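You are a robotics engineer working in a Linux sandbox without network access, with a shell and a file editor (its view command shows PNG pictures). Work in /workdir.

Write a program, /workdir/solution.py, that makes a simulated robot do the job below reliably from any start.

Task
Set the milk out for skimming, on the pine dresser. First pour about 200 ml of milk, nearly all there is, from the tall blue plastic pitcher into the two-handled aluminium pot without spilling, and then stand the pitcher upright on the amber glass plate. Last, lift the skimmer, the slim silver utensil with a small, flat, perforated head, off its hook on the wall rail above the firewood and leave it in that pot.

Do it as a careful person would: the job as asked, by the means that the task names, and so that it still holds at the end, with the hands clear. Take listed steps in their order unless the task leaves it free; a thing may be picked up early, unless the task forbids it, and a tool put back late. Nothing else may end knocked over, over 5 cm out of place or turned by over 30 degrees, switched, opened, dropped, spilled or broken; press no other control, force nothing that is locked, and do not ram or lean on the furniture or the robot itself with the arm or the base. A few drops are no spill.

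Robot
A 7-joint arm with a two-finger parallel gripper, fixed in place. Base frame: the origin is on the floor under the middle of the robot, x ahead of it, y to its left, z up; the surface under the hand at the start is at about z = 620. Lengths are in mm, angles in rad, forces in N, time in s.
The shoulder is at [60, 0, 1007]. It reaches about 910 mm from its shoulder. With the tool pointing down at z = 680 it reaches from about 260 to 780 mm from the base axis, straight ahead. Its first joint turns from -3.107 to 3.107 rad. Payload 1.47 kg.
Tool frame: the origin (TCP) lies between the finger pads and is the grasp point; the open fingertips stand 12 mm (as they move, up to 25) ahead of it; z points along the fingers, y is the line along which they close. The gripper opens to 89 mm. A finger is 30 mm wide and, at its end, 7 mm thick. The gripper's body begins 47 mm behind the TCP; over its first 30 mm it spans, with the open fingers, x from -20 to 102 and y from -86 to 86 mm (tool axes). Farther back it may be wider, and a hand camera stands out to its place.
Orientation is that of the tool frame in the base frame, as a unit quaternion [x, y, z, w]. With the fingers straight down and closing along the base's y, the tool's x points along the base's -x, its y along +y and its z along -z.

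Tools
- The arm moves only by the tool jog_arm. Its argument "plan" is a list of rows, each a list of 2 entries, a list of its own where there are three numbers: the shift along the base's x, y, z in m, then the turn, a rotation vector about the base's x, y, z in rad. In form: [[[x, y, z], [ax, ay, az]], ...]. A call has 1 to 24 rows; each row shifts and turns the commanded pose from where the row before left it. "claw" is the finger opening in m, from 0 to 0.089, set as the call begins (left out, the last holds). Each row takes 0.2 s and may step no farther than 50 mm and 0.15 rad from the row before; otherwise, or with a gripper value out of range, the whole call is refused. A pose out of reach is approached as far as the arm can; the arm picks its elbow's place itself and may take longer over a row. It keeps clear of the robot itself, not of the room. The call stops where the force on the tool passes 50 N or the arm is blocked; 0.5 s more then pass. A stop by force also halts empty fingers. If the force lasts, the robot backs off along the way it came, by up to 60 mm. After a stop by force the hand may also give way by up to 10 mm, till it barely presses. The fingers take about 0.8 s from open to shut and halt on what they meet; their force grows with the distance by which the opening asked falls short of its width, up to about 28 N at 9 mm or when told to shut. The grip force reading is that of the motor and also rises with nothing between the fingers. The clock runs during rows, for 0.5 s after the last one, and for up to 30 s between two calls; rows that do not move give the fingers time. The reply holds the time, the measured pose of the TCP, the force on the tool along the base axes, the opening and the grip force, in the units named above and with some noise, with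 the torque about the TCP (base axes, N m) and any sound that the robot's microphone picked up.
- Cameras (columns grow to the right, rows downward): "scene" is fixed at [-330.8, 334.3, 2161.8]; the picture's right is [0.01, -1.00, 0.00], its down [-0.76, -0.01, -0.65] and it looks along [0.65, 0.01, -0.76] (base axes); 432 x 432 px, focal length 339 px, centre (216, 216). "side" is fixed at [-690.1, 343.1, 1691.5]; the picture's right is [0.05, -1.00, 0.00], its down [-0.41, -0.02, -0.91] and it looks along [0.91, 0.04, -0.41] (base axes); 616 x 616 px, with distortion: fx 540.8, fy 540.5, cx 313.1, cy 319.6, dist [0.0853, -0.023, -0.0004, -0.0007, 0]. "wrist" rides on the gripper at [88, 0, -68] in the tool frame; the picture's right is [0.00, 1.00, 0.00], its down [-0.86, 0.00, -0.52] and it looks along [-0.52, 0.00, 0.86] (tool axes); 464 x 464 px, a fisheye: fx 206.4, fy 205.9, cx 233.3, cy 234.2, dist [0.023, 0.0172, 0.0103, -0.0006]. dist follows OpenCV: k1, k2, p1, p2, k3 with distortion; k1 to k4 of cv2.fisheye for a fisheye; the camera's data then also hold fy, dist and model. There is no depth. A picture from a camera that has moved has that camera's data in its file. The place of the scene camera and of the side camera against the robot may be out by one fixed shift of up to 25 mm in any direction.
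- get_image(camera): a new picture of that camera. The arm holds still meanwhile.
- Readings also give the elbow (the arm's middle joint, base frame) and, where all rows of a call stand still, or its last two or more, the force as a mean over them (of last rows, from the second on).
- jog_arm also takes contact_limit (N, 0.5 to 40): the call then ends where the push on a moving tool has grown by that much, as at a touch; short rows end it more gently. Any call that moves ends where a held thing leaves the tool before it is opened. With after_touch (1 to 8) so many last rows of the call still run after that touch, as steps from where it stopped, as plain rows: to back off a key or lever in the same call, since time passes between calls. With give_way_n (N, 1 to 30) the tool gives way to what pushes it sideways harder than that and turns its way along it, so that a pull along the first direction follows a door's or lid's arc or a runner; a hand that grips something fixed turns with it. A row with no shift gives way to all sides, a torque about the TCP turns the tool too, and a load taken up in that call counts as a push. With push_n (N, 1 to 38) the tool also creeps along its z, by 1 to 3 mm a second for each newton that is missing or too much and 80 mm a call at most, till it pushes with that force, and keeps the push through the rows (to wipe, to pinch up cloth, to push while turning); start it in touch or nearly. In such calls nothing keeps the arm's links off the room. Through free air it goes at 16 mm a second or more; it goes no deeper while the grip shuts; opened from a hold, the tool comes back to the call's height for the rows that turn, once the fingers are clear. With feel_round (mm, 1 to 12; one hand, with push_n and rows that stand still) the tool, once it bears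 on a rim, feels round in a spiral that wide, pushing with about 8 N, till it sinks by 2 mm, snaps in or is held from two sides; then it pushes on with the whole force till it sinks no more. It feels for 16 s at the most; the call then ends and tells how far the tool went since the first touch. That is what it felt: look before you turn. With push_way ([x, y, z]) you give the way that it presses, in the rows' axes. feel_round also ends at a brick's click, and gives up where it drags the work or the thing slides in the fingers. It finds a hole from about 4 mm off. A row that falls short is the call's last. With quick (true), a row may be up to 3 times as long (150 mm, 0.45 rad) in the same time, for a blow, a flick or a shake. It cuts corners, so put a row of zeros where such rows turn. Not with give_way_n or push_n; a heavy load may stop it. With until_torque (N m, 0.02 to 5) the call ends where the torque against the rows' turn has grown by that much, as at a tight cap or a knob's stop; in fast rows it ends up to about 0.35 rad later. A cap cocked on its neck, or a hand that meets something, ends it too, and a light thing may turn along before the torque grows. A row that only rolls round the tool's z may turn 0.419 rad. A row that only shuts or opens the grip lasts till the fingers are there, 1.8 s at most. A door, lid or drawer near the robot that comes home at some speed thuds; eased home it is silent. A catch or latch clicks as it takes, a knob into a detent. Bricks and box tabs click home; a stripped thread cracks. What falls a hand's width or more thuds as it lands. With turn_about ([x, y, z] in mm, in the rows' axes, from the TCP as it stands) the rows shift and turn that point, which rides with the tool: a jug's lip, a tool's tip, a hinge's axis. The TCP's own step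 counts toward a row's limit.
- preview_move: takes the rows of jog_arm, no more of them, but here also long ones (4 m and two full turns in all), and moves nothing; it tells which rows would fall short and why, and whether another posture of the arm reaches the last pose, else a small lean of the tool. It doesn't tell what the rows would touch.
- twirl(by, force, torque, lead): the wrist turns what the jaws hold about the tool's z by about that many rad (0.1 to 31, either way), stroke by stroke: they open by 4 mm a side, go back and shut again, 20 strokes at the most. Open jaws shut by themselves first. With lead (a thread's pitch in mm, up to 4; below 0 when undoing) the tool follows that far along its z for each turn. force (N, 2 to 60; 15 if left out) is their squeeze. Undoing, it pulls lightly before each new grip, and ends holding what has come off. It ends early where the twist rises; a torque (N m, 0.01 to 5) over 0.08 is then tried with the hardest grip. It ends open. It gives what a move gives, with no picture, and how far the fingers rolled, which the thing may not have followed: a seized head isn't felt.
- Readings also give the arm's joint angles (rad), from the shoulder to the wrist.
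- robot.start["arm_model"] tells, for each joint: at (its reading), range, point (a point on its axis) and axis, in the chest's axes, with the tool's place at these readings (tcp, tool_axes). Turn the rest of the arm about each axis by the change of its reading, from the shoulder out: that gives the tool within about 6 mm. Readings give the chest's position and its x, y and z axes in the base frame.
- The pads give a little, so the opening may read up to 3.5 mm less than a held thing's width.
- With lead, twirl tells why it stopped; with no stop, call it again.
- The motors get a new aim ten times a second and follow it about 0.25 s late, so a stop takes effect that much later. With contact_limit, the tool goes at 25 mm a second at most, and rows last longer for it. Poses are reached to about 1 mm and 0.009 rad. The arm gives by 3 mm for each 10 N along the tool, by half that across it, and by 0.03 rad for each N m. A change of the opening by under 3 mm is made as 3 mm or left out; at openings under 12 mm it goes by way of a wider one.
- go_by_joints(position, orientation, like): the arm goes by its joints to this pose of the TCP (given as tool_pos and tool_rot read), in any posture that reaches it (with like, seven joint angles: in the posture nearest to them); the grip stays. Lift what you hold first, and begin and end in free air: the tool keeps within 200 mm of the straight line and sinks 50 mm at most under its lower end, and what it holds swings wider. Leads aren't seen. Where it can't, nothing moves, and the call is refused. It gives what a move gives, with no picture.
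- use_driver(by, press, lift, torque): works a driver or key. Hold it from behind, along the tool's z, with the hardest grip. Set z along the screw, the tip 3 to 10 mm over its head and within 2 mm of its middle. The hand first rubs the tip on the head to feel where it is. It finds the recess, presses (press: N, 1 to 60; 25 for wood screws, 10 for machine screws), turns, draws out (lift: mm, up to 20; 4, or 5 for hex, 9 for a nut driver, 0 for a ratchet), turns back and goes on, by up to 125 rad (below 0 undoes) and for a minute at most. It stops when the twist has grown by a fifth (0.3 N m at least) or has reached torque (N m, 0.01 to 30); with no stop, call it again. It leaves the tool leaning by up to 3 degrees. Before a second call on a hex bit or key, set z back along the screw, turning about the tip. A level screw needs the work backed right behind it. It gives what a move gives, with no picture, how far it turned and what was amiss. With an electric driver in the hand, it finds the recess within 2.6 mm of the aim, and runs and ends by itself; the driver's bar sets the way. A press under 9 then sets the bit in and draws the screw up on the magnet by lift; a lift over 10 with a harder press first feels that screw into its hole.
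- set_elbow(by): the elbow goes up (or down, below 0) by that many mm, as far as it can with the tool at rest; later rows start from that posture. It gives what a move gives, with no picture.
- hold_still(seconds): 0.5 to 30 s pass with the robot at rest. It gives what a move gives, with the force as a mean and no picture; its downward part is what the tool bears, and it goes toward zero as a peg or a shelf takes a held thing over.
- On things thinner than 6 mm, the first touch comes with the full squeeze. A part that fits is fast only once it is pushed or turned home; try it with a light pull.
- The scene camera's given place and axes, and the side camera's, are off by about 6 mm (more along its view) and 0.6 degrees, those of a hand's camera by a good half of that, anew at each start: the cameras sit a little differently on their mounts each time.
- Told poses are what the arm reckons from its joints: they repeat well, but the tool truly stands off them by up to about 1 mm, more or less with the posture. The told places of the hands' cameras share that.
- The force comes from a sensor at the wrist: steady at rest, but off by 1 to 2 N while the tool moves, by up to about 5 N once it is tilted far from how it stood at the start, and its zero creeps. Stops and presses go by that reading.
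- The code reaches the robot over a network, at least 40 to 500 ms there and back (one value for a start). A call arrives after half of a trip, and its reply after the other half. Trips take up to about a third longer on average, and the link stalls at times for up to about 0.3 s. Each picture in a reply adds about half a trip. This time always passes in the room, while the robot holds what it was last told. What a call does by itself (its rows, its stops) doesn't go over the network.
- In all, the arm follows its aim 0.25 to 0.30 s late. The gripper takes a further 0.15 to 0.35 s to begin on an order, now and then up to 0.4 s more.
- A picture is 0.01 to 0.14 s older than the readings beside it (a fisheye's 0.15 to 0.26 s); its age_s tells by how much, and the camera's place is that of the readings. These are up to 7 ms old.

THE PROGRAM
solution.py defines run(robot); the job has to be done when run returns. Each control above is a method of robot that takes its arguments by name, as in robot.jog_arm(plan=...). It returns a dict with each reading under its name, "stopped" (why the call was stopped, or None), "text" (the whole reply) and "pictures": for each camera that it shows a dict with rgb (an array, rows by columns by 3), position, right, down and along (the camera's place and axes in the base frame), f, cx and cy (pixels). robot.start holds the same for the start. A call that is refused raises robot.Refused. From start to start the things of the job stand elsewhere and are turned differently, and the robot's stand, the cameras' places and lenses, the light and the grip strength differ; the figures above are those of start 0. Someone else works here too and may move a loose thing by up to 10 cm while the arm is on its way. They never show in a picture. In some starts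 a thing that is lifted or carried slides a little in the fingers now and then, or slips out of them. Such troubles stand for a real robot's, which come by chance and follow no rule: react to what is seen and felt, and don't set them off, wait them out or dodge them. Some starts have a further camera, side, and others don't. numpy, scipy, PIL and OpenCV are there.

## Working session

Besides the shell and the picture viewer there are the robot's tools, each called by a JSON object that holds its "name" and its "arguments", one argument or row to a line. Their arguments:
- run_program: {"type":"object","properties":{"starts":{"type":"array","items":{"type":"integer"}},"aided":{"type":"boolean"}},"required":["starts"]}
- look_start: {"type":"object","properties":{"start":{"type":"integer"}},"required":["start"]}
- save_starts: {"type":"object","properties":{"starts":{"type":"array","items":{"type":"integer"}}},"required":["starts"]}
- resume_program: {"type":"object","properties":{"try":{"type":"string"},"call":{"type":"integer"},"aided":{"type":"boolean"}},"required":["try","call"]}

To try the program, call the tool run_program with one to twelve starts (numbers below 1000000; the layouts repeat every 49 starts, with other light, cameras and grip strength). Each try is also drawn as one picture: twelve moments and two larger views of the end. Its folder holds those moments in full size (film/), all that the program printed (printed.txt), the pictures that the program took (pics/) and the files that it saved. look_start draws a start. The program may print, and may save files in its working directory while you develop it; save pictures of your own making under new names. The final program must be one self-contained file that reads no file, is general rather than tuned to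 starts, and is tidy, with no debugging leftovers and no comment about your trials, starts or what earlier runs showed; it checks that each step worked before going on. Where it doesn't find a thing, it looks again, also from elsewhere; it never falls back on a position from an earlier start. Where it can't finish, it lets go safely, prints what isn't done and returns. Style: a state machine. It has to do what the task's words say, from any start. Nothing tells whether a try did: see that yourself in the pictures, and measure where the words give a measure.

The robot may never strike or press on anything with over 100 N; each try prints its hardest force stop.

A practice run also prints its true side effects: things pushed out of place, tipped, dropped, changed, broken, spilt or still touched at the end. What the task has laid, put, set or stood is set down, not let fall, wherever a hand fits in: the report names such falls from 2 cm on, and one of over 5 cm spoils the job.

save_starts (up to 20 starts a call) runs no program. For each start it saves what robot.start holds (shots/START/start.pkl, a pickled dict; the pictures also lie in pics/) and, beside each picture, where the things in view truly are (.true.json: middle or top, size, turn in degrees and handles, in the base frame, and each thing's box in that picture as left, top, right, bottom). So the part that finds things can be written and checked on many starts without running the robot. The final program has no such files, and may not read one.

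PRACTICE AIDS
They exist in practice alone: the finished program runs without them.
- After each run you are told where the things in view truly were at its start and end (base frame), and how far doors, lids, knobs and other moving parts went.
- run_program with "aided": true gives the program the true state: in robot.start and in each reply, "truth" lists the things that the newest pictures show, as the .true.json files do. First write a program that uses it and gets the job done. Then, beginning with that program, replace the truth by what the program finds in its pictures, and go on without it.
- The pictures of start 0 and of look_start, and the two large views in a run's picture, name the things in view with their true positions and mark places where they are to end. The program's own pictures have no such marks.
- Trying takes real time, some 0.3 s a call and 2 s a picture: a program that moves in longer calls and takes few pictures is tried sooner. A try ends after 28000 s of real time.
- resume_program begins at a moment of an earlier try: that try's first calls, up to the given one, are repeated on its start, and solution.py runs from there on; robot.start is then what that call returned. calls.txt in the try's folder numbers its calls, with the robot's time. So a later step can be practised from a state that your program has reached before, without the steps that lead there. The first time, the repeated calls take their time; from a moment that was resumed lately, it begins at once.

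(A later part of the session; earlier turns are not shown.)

```bash
cd /workdir; cat src/30_camera.py src/31_room.py src/32_things.py
```

```text
# ---------------------------------------------------------------- pictures

CAMERA_AT, CAMERA_ALONG = np.array([88.0, 0.0, -68.0]), np.array([-0.52, 0.0, 0.86])


def corners(xs, ys, zs):
    return np.array(list(itertools.product(xs, ys, zs)), float)


def hand_parts(opening):
    """Convex bodies in the tool's frame that cover what the wrist camera sees of the hand."""
    half, tips = opening / 2, 14 + 12 * math.sqrt(max(0.0, 1 - (opening / 89) ** 2))
    finger = corners((-18, 18), (half - 3, half + 14), (tips - 45, tips))
    link = np.vstack([corners((-18, 17), (half + 1, half + 23), (tips - 44,)), corners((-18, 15), (8, half + 48), (-58,))])
    return [finger, link, finger * (1, -1, 1), link * (1, -1, 1)]


class View:
    """A picture with its camera's lens and place, less a known error; for the wrist camera also the tool's pose."""

    def __init__(self, picture, error=(0, 0, 0), tool=None, opening=None):
        self.logs, self.tool = np.log(cv2.GaussianBlur(np.float32(picture["rgb"]), (0, 0), 0.7) + 12), tool
        self.at = np.array(picture["position"], float) + (tool or Pose()).R @ error
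        self.axes = Rotation.from_matrix(np.column_stack([picture[k] for k in ("right", "down", "along")])).as_matrix()
        self.focal = np.float32([picture["f"], picture.get("fy", picture["f"])])
        self.centre = np.float32([picture["cx"], picture["cy"]])
        self.fisheye = picture.get("model") == "fisheye"
        bend = list(picture.get("dist", [0, 0]))
        self.lens = np.float32([*reversed(bend if self.fisheye else bend[:2]), 1.0])
        self.clear = np.ones(self.logs.shape[:2], np.uint8)
        if tool:
            self.hide_hand(opening)

    def hide_hand(self, opening):
        rows, columns = np.indices(self.clear.shape)
        rays = self.rays(np.stack([columns, rows], -1)) @ self.tool.R
        self.clear[np.hypot(columns - self.centre[0], rows - self.centre[1]) > 0.485 * len(self.clear)] = 0
        self.clear[(rays[..., 2] < -0.5 * rays[..., 0]) & (np.abs(rays[..., 1]) < 0.66)] = 0
        self.clear = self.without(*map(self.tool, hand_parts(opening))).clear

    def without(self, *bodies):
        """This view, less the parts that convex bodies with these corners cover."""
        view = copy.copy(self)
        view.clear = self.clear.copy()
        for points in bodies:
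            between = (points[:, None] + points[None]).reshape(-1, 3) / 2
            cv2.fillConvexPoly(view.clear, cv2.convexHull(self.project(between).round().astype(np.int32)), 0)
        return view

    def project(self, points):
        x, y, z = np.moveaxis(np.float32((points - self.at) @ self.axes), -1, 0)
        off = np.maximum(np.hypot(x, y), 1e-6)
        angle = np.arctan2(off, z)
        ideal = np.minimum(angle, 1.7) if self.fisheye else np.tan(np.minimum(angle, 1.0))
        scale = ideal * np.polyval(self.lens, ideal ** 2) / off
        return np.stack([x * scale, y * scale], -1) * self.focal + self.centre

    def rays(self, pixels):
        xy = (pixels - self.centre) / self.focal
        off = np.maximum(np.linalg.norm(xy, axis=-1, keepdims=True), 1e-9)
        ideal = off
        for _ in range(8):
            ideal = off / np.polyval(self.lens, np.minimum(ideal, 1.2) ** 2)
        angle = ideal if self.fisheye else np.arctan(ideal)
        return np.concatenate([xy / off * np.sin(angle), np.cos(angle)], -1) @ self.axes.T

    def sample(self, image, points):
        """The image's values where these rows of points show, and whether they can be seen there."""
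        at = self.project(points)
        return cv2.remap(image, at, None, cv2.INTER_LINEAR), cv2.remap(self.clear, at, None, cv2.INTER_NEAREST) > 0

    def shade(self, weights):
        """A weighted sum of the logarithms of red, green and blue."""
        return self.logs @ np.float32(weights)

    def rise(self, image, points, inward, spread):
        """How much higher the image is inside these edge points than outside, about spread pixels from them."""
        step = inward * np.linalg.norm(points - self.at, axis=-1, keepdims=True) * (spread / self.focal[0])
        (high, seen), (low, seen_too) = self.sample(image, points + step), self.sample(image, points - step)
        high[~(seen & seen_too)] = low[~(seen & seen_too)]
        return high - low


def climb(score, middle, reach, spreads, count=600):
    """The parameters within reach of middle for which score(candidates, spread) is highest, and that score.

    The best candidates of each round breed those of the next, in which the edges are taken more narrowly.
    """
    random = np.random.default_rng(0)
    candidates = np.vstack([middle, middle + reach * random.uniform(-1, 1, (6 * count, len(middle)))])
    for spread in spreads:
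        scores = np.concatenate([score(some, spread) for some in np.array_split(candidates, 1 + len(candidates) // 700)])
        best = candidates[np.argsort(-scores)[:count // 15]]
        a, b, c = best[random.integers(len(best), size=(3, count))]
        bred = a + (b - c) * random.uniform(0, 1, (count, 1)) + random.normal(size=a.shape) * (best.std(0) / 4)
        candidates = np.vstack([best, np.clip(bred, middle - reach, middle + reach)])
    return best[0], scores.max()


def edge(a, b, inward, count):
    """Points along a thing's edge, each with the way into the thing."""
    return np.hstack([np.linspace(a, b, count), np.tile(inward, (count, 1))])


# The outline of a wide open finger as the wrist camera sees it; y is counted from the pad.
FINGER_EDGES = np.vstack([edge((-14, 0.2, -23), (-14, 0.2, 7), (0, 1, 0), 10),
                          edge((-10, -0.2, 10.3), (12, -0.2, 10.3), (0, 1, 0), 8),
                          edge((16, 1.5, 10.1), (16, 5.5, 10.1), (0, 0, -1), 6),
                          edge((16, 6.9, 7), (16, 6.9, -4), (0, -1, 0), 4),
                          edge((16, 8, -10), (16, 8, -24), (0, -1, 0), 5)])


def find_mount_error(shots):
    """How far the wrist camera sits off its told place, from (picture, tool, opening) with open fingers."""
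    views = [(View(picture), tool, opening) for picture, tool, opening in shots]

    def score(errors, spread):
        rises = [view.rise(view.shade((-1, 0, 0)), tool((FINGER_EDGES[:, :3] + (0, opening / 2, 0)) * side - errors[:, None]),
                           FINGER_EDGES[:, 3:] * side @ tool.R.T, spread)
                 for (view, tool, opening), side in itertools.product(views, ((1, 1, 1), (1, -1, 1)))]
        return np.tanh(rises).mean((0, 2))

    return climb(score, np.zeros(3), np.full(3, 18.0), (4, 3, 2, 1.5, 1.2, 1.2, 1.2))[0]


# ---------------------------------------------------------------- finding the room

WOOD = (0.8, -0.4, -0.6)
# Where the wood ends: round the dresser's top, along the rail and the shelves, and at their ends, against the wall.
DRESSER_EDGES = np.vstack([edge((463, 10, TOP), (463, 700, TOP), (-1, 0, 0), 24),
                           edge((-4, 10, TOP), (-4, 700, TOP), (1, 0, 0), 18),
                           edge((150, -4, TOP), (455, -4, TOP), (0, 1, 0), 18),
                           edge((458, 5, 740), (458, 5, TOP - 35), (-0.7, 0.7, 0), 6)])
ROOM_EDGES = np.vstack([DRESSER_EDGES]
                       + [edge((457, -250, z), (457, -1100, z), (0, 0, way), 8) for z, way in ((1629, 1), (1688, -1))]
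                       + [edge((274, 40, z), (274, 600, z), (0, 0, 1), 6) for z in (1476, 1776)]
                       + [edge((300, 12, z), (450, 12, z), (0, 1, 0), 6) for z in (1200, 1500, 1800)])
WALL_EDGES = np.vstack([edge((458, -246, 1636), (458, -246, 1680), (0, -1, 0), 10),
                        edge((457, -255, 1688), (457, -400, 1688), (0, 0, -1), 5),
                        edge((463, -255, 1629), (463, -400, 1629), (0, 0, 1), 5),
                        edge((400, 17, 1501), (458, 17, 1501), (0, 0, -1), 5),
                        edge((290, 17, 1476), (458, 17, 1476), (0, 0, 1), 6),
                        edge((290, 15, 1178), (458, 15, 1178), (0, 0.7, 0.7), 10),
                        edge((462, 20, 1201), (462, 70, 1201), (-0.7, 0, -0.7), 5),
                        edge((463, 10, TOP), (463, 120, TOP), (-0.7, 0, -0.7), 5), DRESSER_EDGES[-6:]]
                       + [edge((462, 14, z + 3), (462, 14, z + 22), (-0.7, 0.7, 0), 4) for z in (1175, 1475)])


def on_dresser(room):
    """The middle and the reach of the part of the dresser where the things can stand."""
    return room @ Pose((220, 320, TOP)), (210, 300)


def fit_room(sights, room, reach, spreads, count=600):
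    """The room's pose within reach (x, y, degrees) of this one that fits (view, edges) best, and how well in each."""
    def fits(places, spread):
        turns_back = Rotation.from_rotvec(rad(places[:, 2:]) * UP).as_matrix()
        return np.array([np.tanh(view.rise(view.shade(WOOD), (edges[:, :3] - places[:, None] * (1, 1, 0)) @ turns_back,
                                           edges[:, 3:] @ turns_back, spread) / 0.3).mean(1) for view, edges in sights])

    robot = room.inv()
    place, _ = climb(lambda places, spread: fits(places, spread).mean(0),
                     np.array([*robot.p[:2], math.degrees(azimuth(robot.R[:, 0]))]), np.array(reach, float), spreads, count)
    return yawed(level(place, 0), rad(place[2])).inv(), fits(place[None], spreads[-1])[:, 0]


def guess_room(views):
    """The room's rough pose, for a robot that stands within reach of the dresser and the rail."""
    return fit_room([(view, ROOM_EDGES) for view in views], Pose((300, 190, 0)), (170, 320, 100), (22, 18, 14, 10, 8, 6), 3000)[0]


def find_room(wall_view, down_view, guess):
    """The room's pose, or None; only the wall's view tells well how far along the dresser the robot stands."""
    room, fits = fit_room([(wall_view, WALL_EDGES), (down_view, DRESSER_EDGES)], guess, (70, 330, 8), (14, 10, 6, 4, 3, 2, 2), 2000)
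    return room if fits[0] > 0.44 else None


def refine_room(views, room):
    """The room's pose near this one that fits the dresser in these views best."""
    return fit_room([(view, DRESSER_EDGES) for view in views], room, (20, 15, 2), (6, 4, 3, 2, 2, 2))[0]


# ---------------------------------------------------------------- finding the things

BLUE, BRIGHT, DARK = (-1.0, 0.0, 1.0), (0.2, 0.5, 0.3), (-0.5, -0.5, 0.0)
TINTS = np.column_stack([BRIGHT, (1.0, -1.0, 0.0), (0.0, 0.7, -0.7)])
WIDE, NARROW = (9, 6, 4, 3, 2, 1.5, 1.5, 1.5), (2.3, 1.8, 1.4, 1.4, 1.4)
AROUND = ring(1.0, 0, 48)
PITCHER_HULL = np.vstack([ring(PITCHER_R + 3, 0, 16), ring(PITCHER_R + 3, PITCHER_H, 16)])
POT_MOUTH = ring(POT_R + 3, POT_H, 16)
POT_HULL = np.vstack([ring(POT_R + 3, 0, 16), POT_MOUTH])
POT_HANDLE = np.array([(r, -26, 112) for r in range(80, 108, 6)] + [(110, y, 112) for y in range(-21, 22, 6)]
                      + [(r, 26, 112) for r in range(104, 76, -6)], float)
POT_HANDLES = np.vstack([POT_HANDLE, POT_HANDLE * (-1, -1, 1)])

# The skimmer's face as it hangs, and the edges of its ring, its bar's end and its bar's sides as it is held.
HEAD_MIDDLE, HEAD_ROUND = np.array([-6.0, 0.0, 54.0]), ring(1.0, 0, 16)[:, [2, 0, 1]]
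SKIMMER_EDGES = np.vstack([edge((-6, y, 110), (-6, y, BAR_TOP - 3), (0, 1, 0), 24) for y in (-9, 9)]
                          + [edge((-6, -7, BAR_TOP), (-6, 7, BAR_TOP), (0, 0, 1), 10),
                             np.hstack([HEAD_MIDDLE + 49 * HEAD_ROUND, HEAD_ROUND])])
RING_EDGES = np.vstack([edge((0, side * (2.2 + 1.15 * face), SKIMMER_RING - SKIMMER_TIP + half * (12.8 + 0.8 * face)),
                             (0, side * (9.9 + 1.15 * face), SKIMMER_RING - SKIMMER_TIP + half * (1.6 + 0.8 * face)),
                             (0, 0.82 * side, 0.57 * half), 4) for side, half, face in itertools.product((1, -1), repeat=3)])
BAR_END = edge((-6, -6, BAR_TOP + 1.7), (-6, 6, BAR_TOP + 1.7), (0, 0, 1), 8)
BAR_SIDES = np.vstack([edge((-6, y, 230), (-6, y, BAR_TOP - 2), (0, 1, 0), 16) for y in (-8.6, -7.2, 7.2, 8.6)])


def pitcher_fit(view, feet, spread, axes=np.eye(3)[None]):
    """How well the blue outline and the dark mouth of a pitcher show in each of these poses."""
    eye = ((view.at - feet)[:, None] @ axes)[:, 0]
    facing = eye @ AROUND.T > PITCHER_R
    graze = np.arccos(np.minimum(1, PITCHER_R / np.hypot(eye[:, :1], eye[:, 1:2])))
    sides = heading(np.arctan2(eye[:, 1:2], eye[:, :1]) + graze * np.repeat([1, -1], 10))
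    outward = np.concatenate([AROUND + 0 * feet[:, None], sides], 1) @ axes.transpose(0, 2, 1)
    heights = np.hstack([~facing, np.tile(np.linspace(0.1, 0.9, 10), (len(feet), 2))])[..., None]
    foot, up, mouth = feet[:, None], PITCHER_H * axes[:, None, :, 2], outward[:, :len(AROUND)]
    outline = view.rise(np.clip(view.shade(BLUE), -0.45, 0.35), foot + PITCHER_R * outward + heights * up, -outward, spread)
    near_rim = view.rise(view.shade(BRIGHT), foot + (PITCHER_R - 4.5) * mouth + up, mouth, spread) * facing
    return (np.tanh(outline / 0.45).sum(1) + np.tanh(near_rim / 0.35).sum(1)) / outline.shape[1]


def pot_fit(view, feet, spread):
    """How well the pot's rim shows, brighter than its inside and greyer than the wood, at each of these places."""
    rim = feet[:, None] + POT_H * UP
    inner = view.rise(view.shade(BRIGHT), rim + (POT_R - 4) * AROUND, AROUND, spread)
    outer = view.rise(view.shade(BLUE), rim + (POT_R + 2) * AROUND, -AROUND, spread)
    return (np.tanh(inner / 0.4) + 0.5 * np.tanh(outer / 0.25)).mean(1) / 1.5


def plate_fit(view, feet, spread):
    """How much more the colour changes across the plate's rim than along it and inside it, at each of these places."""
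    colours, out = view.shade(TINTS), ring(1.0, 0, 96)

    def change(radius, way):
        rise = view.rise(colours, feet[:, None] + (PLATE_H - 1) * UP + radius * out, way, spread)
        return np.linalg.norm(rise + np.roll(rise, 1, 1) + np.roll(rise, -1, 1), axis=-1) / 3

    across, along, inside = change(PLATE_R, out), change(PLATE_R, np.cross(UP, out)), change(PLATE_R - 11, out)
    seen = across * along * inside > 0
    lead = (2 * across - along - inside) / (2 * across + along + inside + 0.04)
    return (lead * seen).sum(1) / np.maximum(seen.sum(1), 0.7 * len(out))


def edges_fit(view, points, across, spread):
    """How much of each row of points lies on an edge of any colour, as far as it can be seen."""
    change = np.linalg.norm(view.rise(view.shade(TINTS), points, across, spread), axis=-1)
    return np.tanh(change / 0.45).sum(1) / np.maximum((change > 0).sum(1), change.shape[1] / 2)


def locate(fit, views, middle, reach, spreads, grain):
    """Where a thing shows best within reach (along x and y) of the pose middle, by its two best views, and how well."""
    def score(shifts, spread):
        return np.sort([fit(view, middle(shifts @ np.eye(2, 3)), spread) for view in views], 0)[-2:].mean(0)

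    shift, best = climb(score, np.zeros(2), np.array(reach, float), spreads, max(300, int(np.prod(reach) / grain)))
    return middle([*shift, 0]), best


def clearest_turn(views, foot, line, weights):
    """The yaw at which this line of points on a thing shows most clearly as a ridge."""
    yaws = rad(np.arange(360.0))
    points = foot + np.array([yawed((0, 0, 0), yaw)(line) for yaw in yaws])
    total, count = 0, 8
    for view in views:
        across = 9 * unit(np.cross(points - view.at, np.gradient(points, axis=1)))
        (on, seen), (left, _), (right, _) = (view.sample(view.shade(weights), points + k * across) for k in (0, 1, -1))
        total, count = total + (np.clip(on - np.maximum(left, right), 0, 0.8) * seen).sum(1), count + seen.sum(1)
    return yaws[ndimage.gaussian_filter1d(total / count, 1.5, mode="wrap").argmax()]


def find_pitcher(views, room, plate):
    """The pose of the pitcher, upright on the dresser or on the plate, or None."""
    foot, fit = locate(pitcher_fit, views, *on_dresser(room), WIDE, 150)
    if plate is not None and apart(foot, plate) < PLATE_R:
        foot, fit = locate(pitcher_fit, views, Pose(foot + PLATE_FLOOR * UP), (12, 12), NARROW, 150)
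    if fit > 0.33:
        return yawed(foot, clearest_turn([view.without(foot + PITCHER_HULL) for view in views], foot, HANDLE_LINE, BLUE))
    return None


def find_pot(views, middle, reach, least=0.32):
    """The pose of the pot, with its handles along x, or None."""
    foot, fit = locate(pot_fit, views, middle, reach, NARROW, 30)
    if fit > least:
        return yawed(foot, clearest_turn([view.without(foot + POT_MOUTH) for view in views], foot, POT_HANDLES, DARK))
    return None


def find_plate(views, middle, reach):
    foot, fit = locate(plate_fit, views, middle, reach, NARROW, 40)
    return foot if fit > 0.33 else None


def find_skimmer(view, middle, reach, by_head):
    """The pose of the hanging skimmer, or None; by_head tells it from its neighbours by its small head full of holes."""
    grain = cv2.blur(np.abs(cv2.Laplacian(view.shade(BRIGHT), -1, ksize=3)), (3, 3)) * view.clear

    def grain_at(tips, radii, percentile):
        around_head = HEAD_MIDDLE + np.vstack([r * HEAD_ROUND for r in radii])
        return np.percentile(view.sample(grain, tips[:, None] + around_head @ middle.R.T)[0], percentile, axis=1)

    def fit(view, tips, spread):
        inside, outside = grain_at(tips, (18, 28, 38), 25), grain_at(tips, (66,), 50)
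        points, across = tips[:, None] + SKIMMER_EDGES[:, :3] @ middle.R.T, SKIMMER_EDGES[:, 3:] @ middle.R.T
        return edges_fit(view, points, across, spread) + 2 * by_head * (inside - outside) / (inside + outside + 0.1)

    tip, best = locate(fit, [view], middle, reach, WIDE[2:], 10)
    return Pose(tip, middle.R) if best > (1.0 if by_head else 0.4) else None


def skimmer_in_pot(view, pot):
    """Whether the skimmer's bar, greyer than what lies beside it, is seen to lean out over the pot's rim."""
    def score(guesses, spread):
        out, lean, aside = heading(guesses[:, :1]), guesses[:, 1:2, None], guesses[:, 2:, None]
        along = np.sin(lean) * out + np.cos(lean) * UP
        line = pot.p + 62 * out + aside * np.cross(UP, out) + POT_H * UP + np.linspace(-50, 135, 24)[:, None] * along
        across = unit(np.cross(line - view.at, along))
        rises = [view.rise(view.shade(BLUE), line - 8.5 * inward, inward, spread) for inward in (across, -across)]
        return np.tanh(np.minimum(*rises) / 0.25).mean(1)

    return climb(score, np.array([0, rad(44), 0]), np.array([np.pi, rad(8), 20]), NARROW)[1] > 0.33


def held_pitcher(view, grip):
    """The tool's pose in the pitcher's frame after any slide or turn between the pads, or None."""
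    held = grip.inv()

    def score(slides, spread):
        back = Rotation.from_rotvec(-rad(slides[:, 2:]) * (0, 1, 0)).as_matrix()
        feet = (back @ (held.p - slides[:, [0, 0, 1]] * (1, 0, 1))[..., None])[..., 0]
        return pitcher_fit(view, view.tool(feet), spread, view.tool.R @ back @ held.R)

    (x, z, turn), fit = climb(score, np.array([0.0, -12.0, 0.0]), np.array([40.0, 32.0, 32.0]), WIDE)
    return grip @ yawed((x, 0, z), 0, rad(turn)) if fit > 0.22 else None


def held_skimmer(view, grip, just_gripped=False):
    """The tool's pose in the skimmer's frame: how deep the bar has been gripped, or later how it has slid and turned."""
    pads, skimmer = grip((0, 0, BAR_DEPTH)), view.tool @ grip.inv()

    def turned(guesses):
        return Rotation.from_rotvec(rad(guesses[..., 3:]) @ np.eye(3)[[1, 0]]).as_matrix()

    def score(guesses, spread):
        turn = turned(guesses)
        fit = sum(weight * edges_fit(view, skimmer((edges[:, :3] - pads - guesses[:, None, :3]) @ turn + pads),
                                     edges[:, 3:] @ turn @ skimmer.R.T, spread)
                  for edges, weight in ((RING_EDGES, 1.5), (BAR_END, 0.7), (BAR_SIDES, 1.0)))
        return fit - 0.3 * np.tanh(np.hypot(guesses[:, 2], 1.5 * guesses[:, 3]) / 20)

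    slide, reach = (0.0, (9, 2, 3, 1, 1.5)) if just_gripped else (10.0, (1, 1, 26, 25, 0.5))
    best, _ = climb(score, np.array([0, 0, slide, 0, 0]), np.array(reach), (6, 4, 3, 2, 1.5, 1.2, 1.2, 1.2), 900)
    return Pose(pads + best[:3], turned(best)) @ Pose(-pads) @ grip


def milk_in(view, pitcher):
    """How much milk (ml) the tipped pitcher holds, by the line where it meets the blue wall, or None."""
    foot, _ = climb(lambda feet, spread: pitcher_fit(view, feet, spread, pitcher.R[None]), pitcher.p, np.full(3, 8.0), WIDE[2:])
    up = pitcher.R[2]
    wall = BORE_R * heading(azimuth(-up) + rad(np.linspace(-50, 50, 30)))
    levels = np.arange(8.0, 35.0, 0.2)
    lines = Pose(foot, pitcher.R)(wall + ((levels[:, None] - wall @ up) / up[2])[..., None] * UP)
    fits = np.tanh(view.rise(view.shade(BLUE), lines, pitcher.R[:, 2], 2) / 0.3).mean(1)
    floor = np.vstack([ring(BORE_R * math.sqrt(share), BORE_FLOOR, 36) for share in np.arange(0.025, 1, 0.05)])
    depths = np.maximum(0, levels[fits.argmax()] - floor @ up) / up[2]
    return np.pi * BORE_R ** 2 * depths.mean() / 1000 if fits.max() > 0.2 else None


def find_camera_error(views, room, pitcher, pot):
    """How far a fixed camera stands off its told place, from the things that its views show."""
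    points, inward = room(DRESSER_EDGES[:, :3]), DRESSER_EDGES[:, 3:] @ room.R.T

    def score(errors, spread):
        return sum(np.tanh(view.rise(view.shade(WOOD), points - errors[:, None], inward, spread) / 0.3).mean(1)
                   + pitcher_fit(view, pitcher.p - errors, spread) / 2 + pot_fit(view, pot.p - errors, spread)
                   for view in views)

    return climb(score, np.zeros(3), np.full(3, 50.0), (3, 2, 1.5, 1, 1))[0]
```

```bash
cd /workdir; cat src/40_arm.py src/50_ways.py
```

```text
# ---------------------------------------------------------------- the robot

STILL = [[0, 0, 0], [0, 0, 0]]


class Trouble(Exception):
    """A step has not worked."""


class NoWay(Trouble):
    """No clear path is found for a step."""


class Arm:
    """The robot's controls, with its latest readings and what is known of its cameras' errors."""

    def __init__(self, robot):
        self.robot, self.reply = robot, robot.start
        self.fixed_cameras, self.errors = [name for name in robot.start["pictures"] if name != "wrist"], {}

    @property
    def pose(self):
        return Pose(self.reply["tool_pos"], Rotation.from_quat(self.reply["tool_rot"]).as_matrix())

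    @property
    def joints(self):
        return np.array(self.reply["joint angles"], float)

    @property
    def opening(self):
        return self.reply["gripper_width"]

    def jog(self, rows, **options):
        """Sends the rows; False if the arm was stopped on its way."""
        for i in range(0, len(rows), 24):
            self.reply = self.robot.jog_arm(plan=rows[i:i + 24], **options)
            if self.reply["stopped"]:
                return False
        return True

    def attempt(self, path, step=40.0, turn=0.12, **options):
        """Moves through these poses, by at most step (mm) and turn (rad) a row; False if stopped."""
        p, R = densify([self.pose, *path], step, turn)
        spins = Rotation.from_matrix(R[1:] @ R[:-1].transpose(0, 2, 1)).as_rotvec()
        return self.jog([[d.tolist(), w.tolist()] for d, w in zip(np.diff(p, axis=0) / 1000, spins)], **options)

    def is_at(self, pose, mm, angle):
        return np.linalg.norm(self.pose.p - pose.p) < mm and np.linalg.norm(self.pose.turn_to(pose)) < angle

    def follow(self, path, step=40.0, turn=0.12, **options):
        if not self.attempt(path, step, turn, **options):
            raise Trouble(f"the arm was stopped: {self.reply['stopped']}")
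        if not self.is_at(path[-1], 12.0, 0.06):
            raise Trouble("the arm fell short of its goal")

    def settle(self, goal):
        """Takes out what is left of the error after a move."""
        if not self.is_at(goal, 0.8, 0.008):
            self.follow([goal], 10.0, 0.05)

    def take_posture(self, pose, joints):
        self.reply = self.robot.go_by_joints(position=pose.p.tolist(), like=joints.tolist(),
                                             orientation=Rotation.from_matrix(pose.R).as_quat().tolist())

    def set_opening(self, mm):
        self.jog([STILL] * 6, claw=mm / 1000)

    def wait(self, seconds):
        self.reply = self.robot.hold_still(seconds=seconds)

    def load(self, count):
        """The downward force on the tool. Its offset changes with each move, so many are averaged."""
        forces = []
        for i in range(count):
            if not self.jog([[[0, 0, 0.001 * (-1) ** i], [0, 0, 0]]] + [STILL] * 3):
                raise Trouble(f"the weighing was stopped: {self.reply['stopped']}")
            forces.append(-self.reply.get("mean force", self.reply["wrist_force"])[2])
        return float(np.mean(forces))

    def picture(self, camera):
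        return self.robot.get_image(camera=camera)["pictures"][camera]

    def shot(self):
        """A picture of the wrist camera with the arm at rest, the tool's pose and the opening."""
        self.wait(0.5)
        return self.picture("wrist"), self.pose, self.opening

    def look(self):
        picture, tool, opening = self.shot()
        return View(picture, self.errors["wrist"], tool, opening)

    def fixed_views(self):
        return [View(self.picture(name), self.errors[name]) for name in self.fixed_cameras]


# ---------------------------------------------------------------- grips and ways

RIM_DEPTH, HANDLE_HOLD, CARRY_HEIGHT, HOVER = 28.0, 93.0, 40.0, 65.0
# By tilt (degrees): how far the lip stays short of the pot's middle, and how high over its rim.
LIP_PATH = np.array([(0, 140, 50), (30, 108, 55), (45, 78, 57), (60, 32, 57), (75, 27, 47), (90, 22, 33),
                     (110, 15, 33)], float)
# The ring's way off its hook: out from the wall, up, and the skimmer's swing (degrees).
UNHOOK_PATH = ((0, 0, 0), (0, 7, 3), (12, 10.5, 10), (15.5, 13.5, 13), (18.5, 17.5, 14), (20.5, 22, 14), (24, 25, 14),
               (34, 30, 13), (55, 30, 8), (125, 0, 8))
RING = (SKIMMER_RING - SKIMMER_TIP) * UP


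def rim_grip(around, side, lean):
    """The tool in the pitcher's frame, pinching its wall from above."""
    radius = PITCHER_R - 3.5 - 4.0 * abs(lean)
    return pointing(radius * heading(around) + (PITCHER_H - RIM_DEPTH) * UP, around + side * np.pi / 2, lean)


def handle_grip(lean):
    """The tool in the pitcher's frame, pinching the upright bar of its handle."""
    return pointing((HANDLE_OUT + 2, 0, HANDLE_HOLD), np.pi, lean)


def is_secure(grip):
    """Whether the pads still lie well on the pitcher's handle or on its wall."""
    if np.linalg.norm(HANDLE_LINE - grip.p, axis=1).min() < 15:
        return True
    return math.hypot(*grip.p[:2]) < PITCHER_R + 12 and grip.p[2] < PITCHER_H - 13


def backed(pose, by):
    return pose.shifted(-by * pose.R[:, 2])


def drawn_back(pose, by, up):
    """The pose moved back on the level, and up."""
    return pose.shifted(up * UP - by * heading(azimuth(pose.R[:, 2])))


class Pour(namedtuple("Pour", "aim way lip extra")):
    """Tipping the pitcher toward the azimuth way, over the place lip of its rim, into a pot at aim."""

    def pitcher(self, tilt):
        short, over = (np.interp(tilt, LIP_PATH[:, 0], LIP_PATH[:, k]) for k in (1, 2))
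        lip = level(self.aim, TOP + POT_H + over + self.extra * np.clip(tilt / 90, 0, 1)) - short * heading(self.way)
        return yawed(lip, self.way, rad(tilt)) @ yawed((-PITCHER_R, 0, -PITCHER_H), -self.lip)

    def path(self, grip, first, last, every):
        tilts = np.linspace(first, last, max(1, math.ceil(abs(last - first) / every)) + 1)
        return [self.pitcher(t) @ grip for t in tilts]


def leaning_skimmer(pot, way, lean, spin, aside):
    """The skimmer's poses over the pot, in it, and on its floor with the bar leaning on the rim toward way."""
    turned = yawed((0, 0, 0), way, lean) @ Pose((0, aside, 0)) @ yawed((0, 0, 0), spin) @ Pose(-SKIMMER_HEAD_R * UP)
    face = abs(turned.R[2, 0])
    height = POT_FLOOR + SKIMMER_HEAD_R * math.sqrt(1 - face ** 2) + 4 * face
    out = POT_R - 2 - abs(aside) / 5 - 9 / math.cos(lean) - (POT_H - height) * math.tan(lean)
    return [turned.shifted(level(pot, TOP + height + up) + r * heading(way))
            for r, up in ((min(out, 5), POT_H + 30), (min(out, 5), 40), (out, 14), (out, 0))]


class Kitchen:
    """Where things are known to be, and the ways to do each step of the job among them."""

    def __init__(self, model):
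        self.model, self.planner = model, Planner(model, Pose())
        self.pitcher = self.pot = self.plate = self.skimmer = None
        self.postures, self.obstacles = [], []

    @property
    def room(self):
        return self.planner.room

    @property
    def ready(self):
        """A pose in the open air over the dresser's corner."""
        return pointing(self.room((30, 80, 1220)), self.toward(30), rad(30))

    def toward(self, degrees):
        """The azimuth that lies this far to the left of the way to the wall."""
        return azimuth(self.room.R[:, 0]) + rad(degrees)

    def rules(self, pitcher=None, **others):
        """Keeping clear of the things on the dresser, among them a pitcher in this pose."""
        drums = list(self.obstacles)
        if self.pot is not None:
            drums += [Drum(self.pot.p, POT_R - 4, POT_R, TOP, TOP + POT_H)]
            drums += [Drum(self.pot((x, y, 0)), -100, 21, TOP + 98, TOP + POT_H - 6) for x in (-97, 97) for y in (-13, 13)]
        if self.plate is not None:
            drums.append(Drum(self.plate, -100, PLATE_R + 4, TOP, TOP + PLATE_H))
        if pitcher is not None:
            foot = pitcher.p[2]
            drums += [Drum(pitcher.p, -100, PITCHER_R, foot, foot + PITCHER_H),
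                      Drum(pitcher((70, 0, 0)), -100, 18, foot + HANDLE_BOTTOM, foot + HANDLE_TOP + 5)]
        return Rules(drums, **others)

    def note_skimmer(self, way):
        """From now on the skimmer's bar leans out of the pot toward this azimuth."""
        self.obstacles += [Drum(self.pot.p + out * heading(way), -100, 32, TOP + out + 25, TOP + out + 95)
                           for out in (70, 120, 170)]

    def carrying(self, grip):
        return self.rules(load=grip.inv()(PITCHER_POINTS))

    def afresh(self, step):
        """A step from the ready pose, with the choice of the arm's posture there."""
        return step._replace(options=[o._replace(posture=q) for q in self.postures for o in step.options])

    def travels(self, start, goals, **others):
        """To one of these poses, the first ones being preferred."""
        options = [Option(0.3 * i, [path]) for i, goal in enumerate(goals) for path in self.planner.routes(start, goal)]
        return Step(options, [self.rules(self.pitcher, balls=OPEN_HAND_BALLS, **others)])

    def retreats(self, start):
        """Away from whatever lies between the fingers."""
        goals = (backed(start, 70), drawn_back(start, 65, 15), backed(start, 40), start.shifted(70 * UP))
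        return Step([Option(3 * i, [[start, goal]]) for i, goal in enumerate(goals)], [self.rules()])

    def rim_grips(self, start, sequel):
        """To take the pitcher by its rim; sequel(start, grip) is what has to be done with it."""
        options = []
        for around, side, lean in itertools.product(range(45, 316, 15), (1, -1), (0, 12, -12, 22, -22)):
            grip = rim_grip(rad(around), side, rad(lean))
            goal = self.pitcher @ grip
            options += [Option((lean / 10) ** 2, [path, [path[-1], goal, goal.shifted(CARRY_HEIGHT * UP)]], grip)
                        for path in turns(start, goal.shifted((HOVER + 5) * UP))]
        return Step(options, [self.rules(self.pitcher, balls=OPEN_HAND_BALLS), self.rules()],
                    lambda option: sequel(option.legs[1][-1], option.info))

    def righted(self, start, grip):
        """The tool's pose that holds the pitcher upright where it is, at carrying height."""
        pitcher = start @ grip.inv()
        return yawed(level(pitcher.p, TOP + CARRY_HEIGHT), azimuth(pitcher.R[:, 0])) @ grip

    def pours(self, start, grip):
        """To bring the pitcher to the pot and to tip it."""
        here, around, options = self.righted(start, grip), azimuth(grip.p), []
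        side = np.sign(grip.R[:, 0] @ heading(around + np.pi / 2))
        for gap, way, (aside, extra) in itertools.product((120, 145, 105, 170), range(-135, -14, 15),
                                                          ((0, 0), (18, 0), (0, 20), (18, 20))):
            lip = around - side * rad(gap)
            if abs(wrap(lip)) > rad(50):
                pour = Pour(self.pot.p - aside * self.room.R[:, 0], self.toward(way), lip, extra)
                tipping = pour.path(grip, 0, 90, 15.0)
                options += [Option(0.06 * (aside + extra), [[start, *path], tipping], pour) for path in turns(here, tipping[0])]
        return Step(options, [self.carrying(grip)] * 2)

    def set_downs(self, start, grip, for_handle=True):
        """To stand the pitcher on the open dresser: close by, or so that it can go on by its handle."""
        here, bare, places = self.righted(start, grip), self.rules(), []
        held = here @ grip.inv()
        yaws = [self.toward(180 + turn) for turn in (-10, 10, 30, 50, 70)] if for_handle else [azimuth(held.R[:, 0])]
        spots = self.room(corners(range(70, 221, 25), range(70, 461, 26), (TOP,)))
        for spot, yaw in itertools.product([level(held.p, TOP), *spots], yaws):
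            free = min(apart(spot, drum.centre) - drum.outer for drum in bare.drums) - PITCHER_R
            if free > 5 and self.room.inv()(spot)[:2].min() > PITCHER_R + 3:
                reach = apart(yawed(spot, yaw)(grip.p), self.model.shoulder)
                places.append(((max(0, 40 - free) / 15) ** 2 + (max(0, reach - 590) / 40) ** 2
                               + apart(spot, held.p) / (200 if for_handle else 30), yawed(spot, yaw)))
        crowding = sum(self.planner.crowding([pitcher @ hold for _, pitcher in places], bare)
                       for hold in [grip] + [handle_grip(rad(48))] * for_handle)
        options = []
        for i in np.argsort(crowding + [cost for cost, _ in places])[:40]:
            cost, pitcher = places[i]
            goal = pitcher @ grip
            for rise in (0, 70):
                over, there = goal.shifted((CARRY_HEIGHT + rise) * UP), here.shifted(level(pitcher.p - held.p, rise))
                ways = [[start, here, *way] for way in turns(there, over) + turns(here.shifted(rise * UP), over)]
                options += [Option(cost + rise / 15, [way, [over, goal, backed(goal, HOVER + 5)]], pitcher)
                            for way in ways + [[start, over]] * (not for_handle)]
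        sequel = (lambda option: self.afresh(self.handle_grips(self.ready, option.info))) if for_handle else None
        return Step(options, [self.carrying(grip), bare], sequel)

    def handle_grips(self, start, pitcher):
        """To take the pitcher by its handle: only a hand that lies that flat fits under the shelf."""
        options = []
        for lean in (48, 40, 32, 58, 68):
            grip = handle_grip(rad(lean))
            goal = pitcher @ grip
            near, lifted = backed(goal, HOVER), level(goal.p, TOP + CARRY_HEIGHT + HANDLE_HOLD)
            options += [Option(abs(lean - 48) / 20, [path + [near], [near, goal, Pose(lifted, goal.R)]], grip)
                        for path in turns(start, backed(near, 30).shifted(70 * UP))]
        return Step(options, [self.rules(pitcher), self.rules()], lambda option: self.stands(option.legs[1][-1], option.info))

    def stands(self, start, grip):
        """To stand the pitcher on the plate."""
        here, options = self.righted(start, grip), []
        for turn, short in itertools.product(range(-15, 61, 15), (0, 6)):
            goal = yawed(level(self.plate, TOP + PLATE_FLOOR) - short * self.room.R[:, 0], self.toward(180 + turn)) @ grip
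            over = goal.shifted((CARRY_HEIGHT - PLATE_FLOOR) * UP)
            options += [Option(short / 4, [[start, here, over], [over, goal, away]])
                        for away in (backed(goal, HOVER), drawn_back(goal, 60, 8))]
        return Step(options, [self.carrying(grip), self.rules()])

    def unhooking(self, grip):
        """The tool's way from the skimmer's place, off its hook and into the open."""
        return [self.skimmer @ yawed(RING + (-out, 0, up), 0, rad(swing)) @ Pose(-RING) @ grip for out, up, swing in UNHOOK_PATH]

    def skimmer_grips(self, start):
        """To take the skimmer by its bar, with its ring in view, off its hook; the pads may turn it as they shut."""
        options = []
        for height, lean, turn in itertools.product(range(270, 149, -12), range(80, 121, 8), (0, -10, -18)):
            grip = pointing((0, 0, height), 0, rad(lean)) @ Pose((0, 0, -BAR_DEPTH))
            hidden = unit(grip.inv()(RING) - CAMERA_AT) @ CAMERA_ALONG < math.cos(rad(56))
            path = self.unhooking(yawed((0, 0, 0), rad(turn)) @ grip)
            near = backed(path[0], 70)
            options.append(Option(((270 - height) / 50) ** 2 + ((lean - 80) / 20) ** 2 + (turn / 14) ** 2 + 3 * hidden,
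                                  [[start, near], [near, *path]], grip))
        return Step(options, [Rules([], balls=OPEN_HAND_BALLS), Rules([], (WALL, SHELVES))],
                    lambda option: self.insertions(option.legs[1][-1], option.info))

    def insertions(self, start, grip):
        """To lean the skimmer in the pot."""
        bare = self.rules(self.pitcher)
        loaded = bare._replace(load=grip.inv()(SKIMMER_POINTS))
        costs, paths, options = [], [], []
        for facing, spin, lean, aside in itertools.product(range(-30, 121, 15), range(-120, 121, 30), (42, 34, 27, 20), (0, 15)):
            way = facing - spin
            poses = leaning_skimmer(self.pot.p, self.toward(way), rad(lean), rad(spin), aside * math.sin(rad(way)))
            costs.append((42 - lean) / 14 + 1.5 * abs(math.sin(rad(spin))) + aside / 15)
            paths.append([pose @ grip for pose in poses])
        crowding = sum(self.planner.crowding([path[k] for path in paths], rules)
                       for k, rules in ((0, loaded), (2, loaded), (3, bare)))
        for i in np.argsort(crowding + costs)[:50]:
            above, inside, near, rest = paths[i]
            away = backed(rest, 55).shifted(10 * UP)
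            turned = Rotation.from_rotvec(start.turn_to(above) / 2).as_matrix() @ start.R
            vias = ([], [Pose(self.room((80, -150, (start.p[2] + above.p[2]) / 2 + 20)), turned)],
                    [pointing(self.room((170, -330, 1330)), self.toward(-15), rad(65))])
            options += [Option(costs[i], [[start, *via, above.shifted(20 * UP), above], [above, inside, near],
                                          [near, rest, away, drawn_back(away, 115, 50)]], rest @ grip.inv())
                        for via in vias]
        return Step(options, [loaded, loaded, bare])
```

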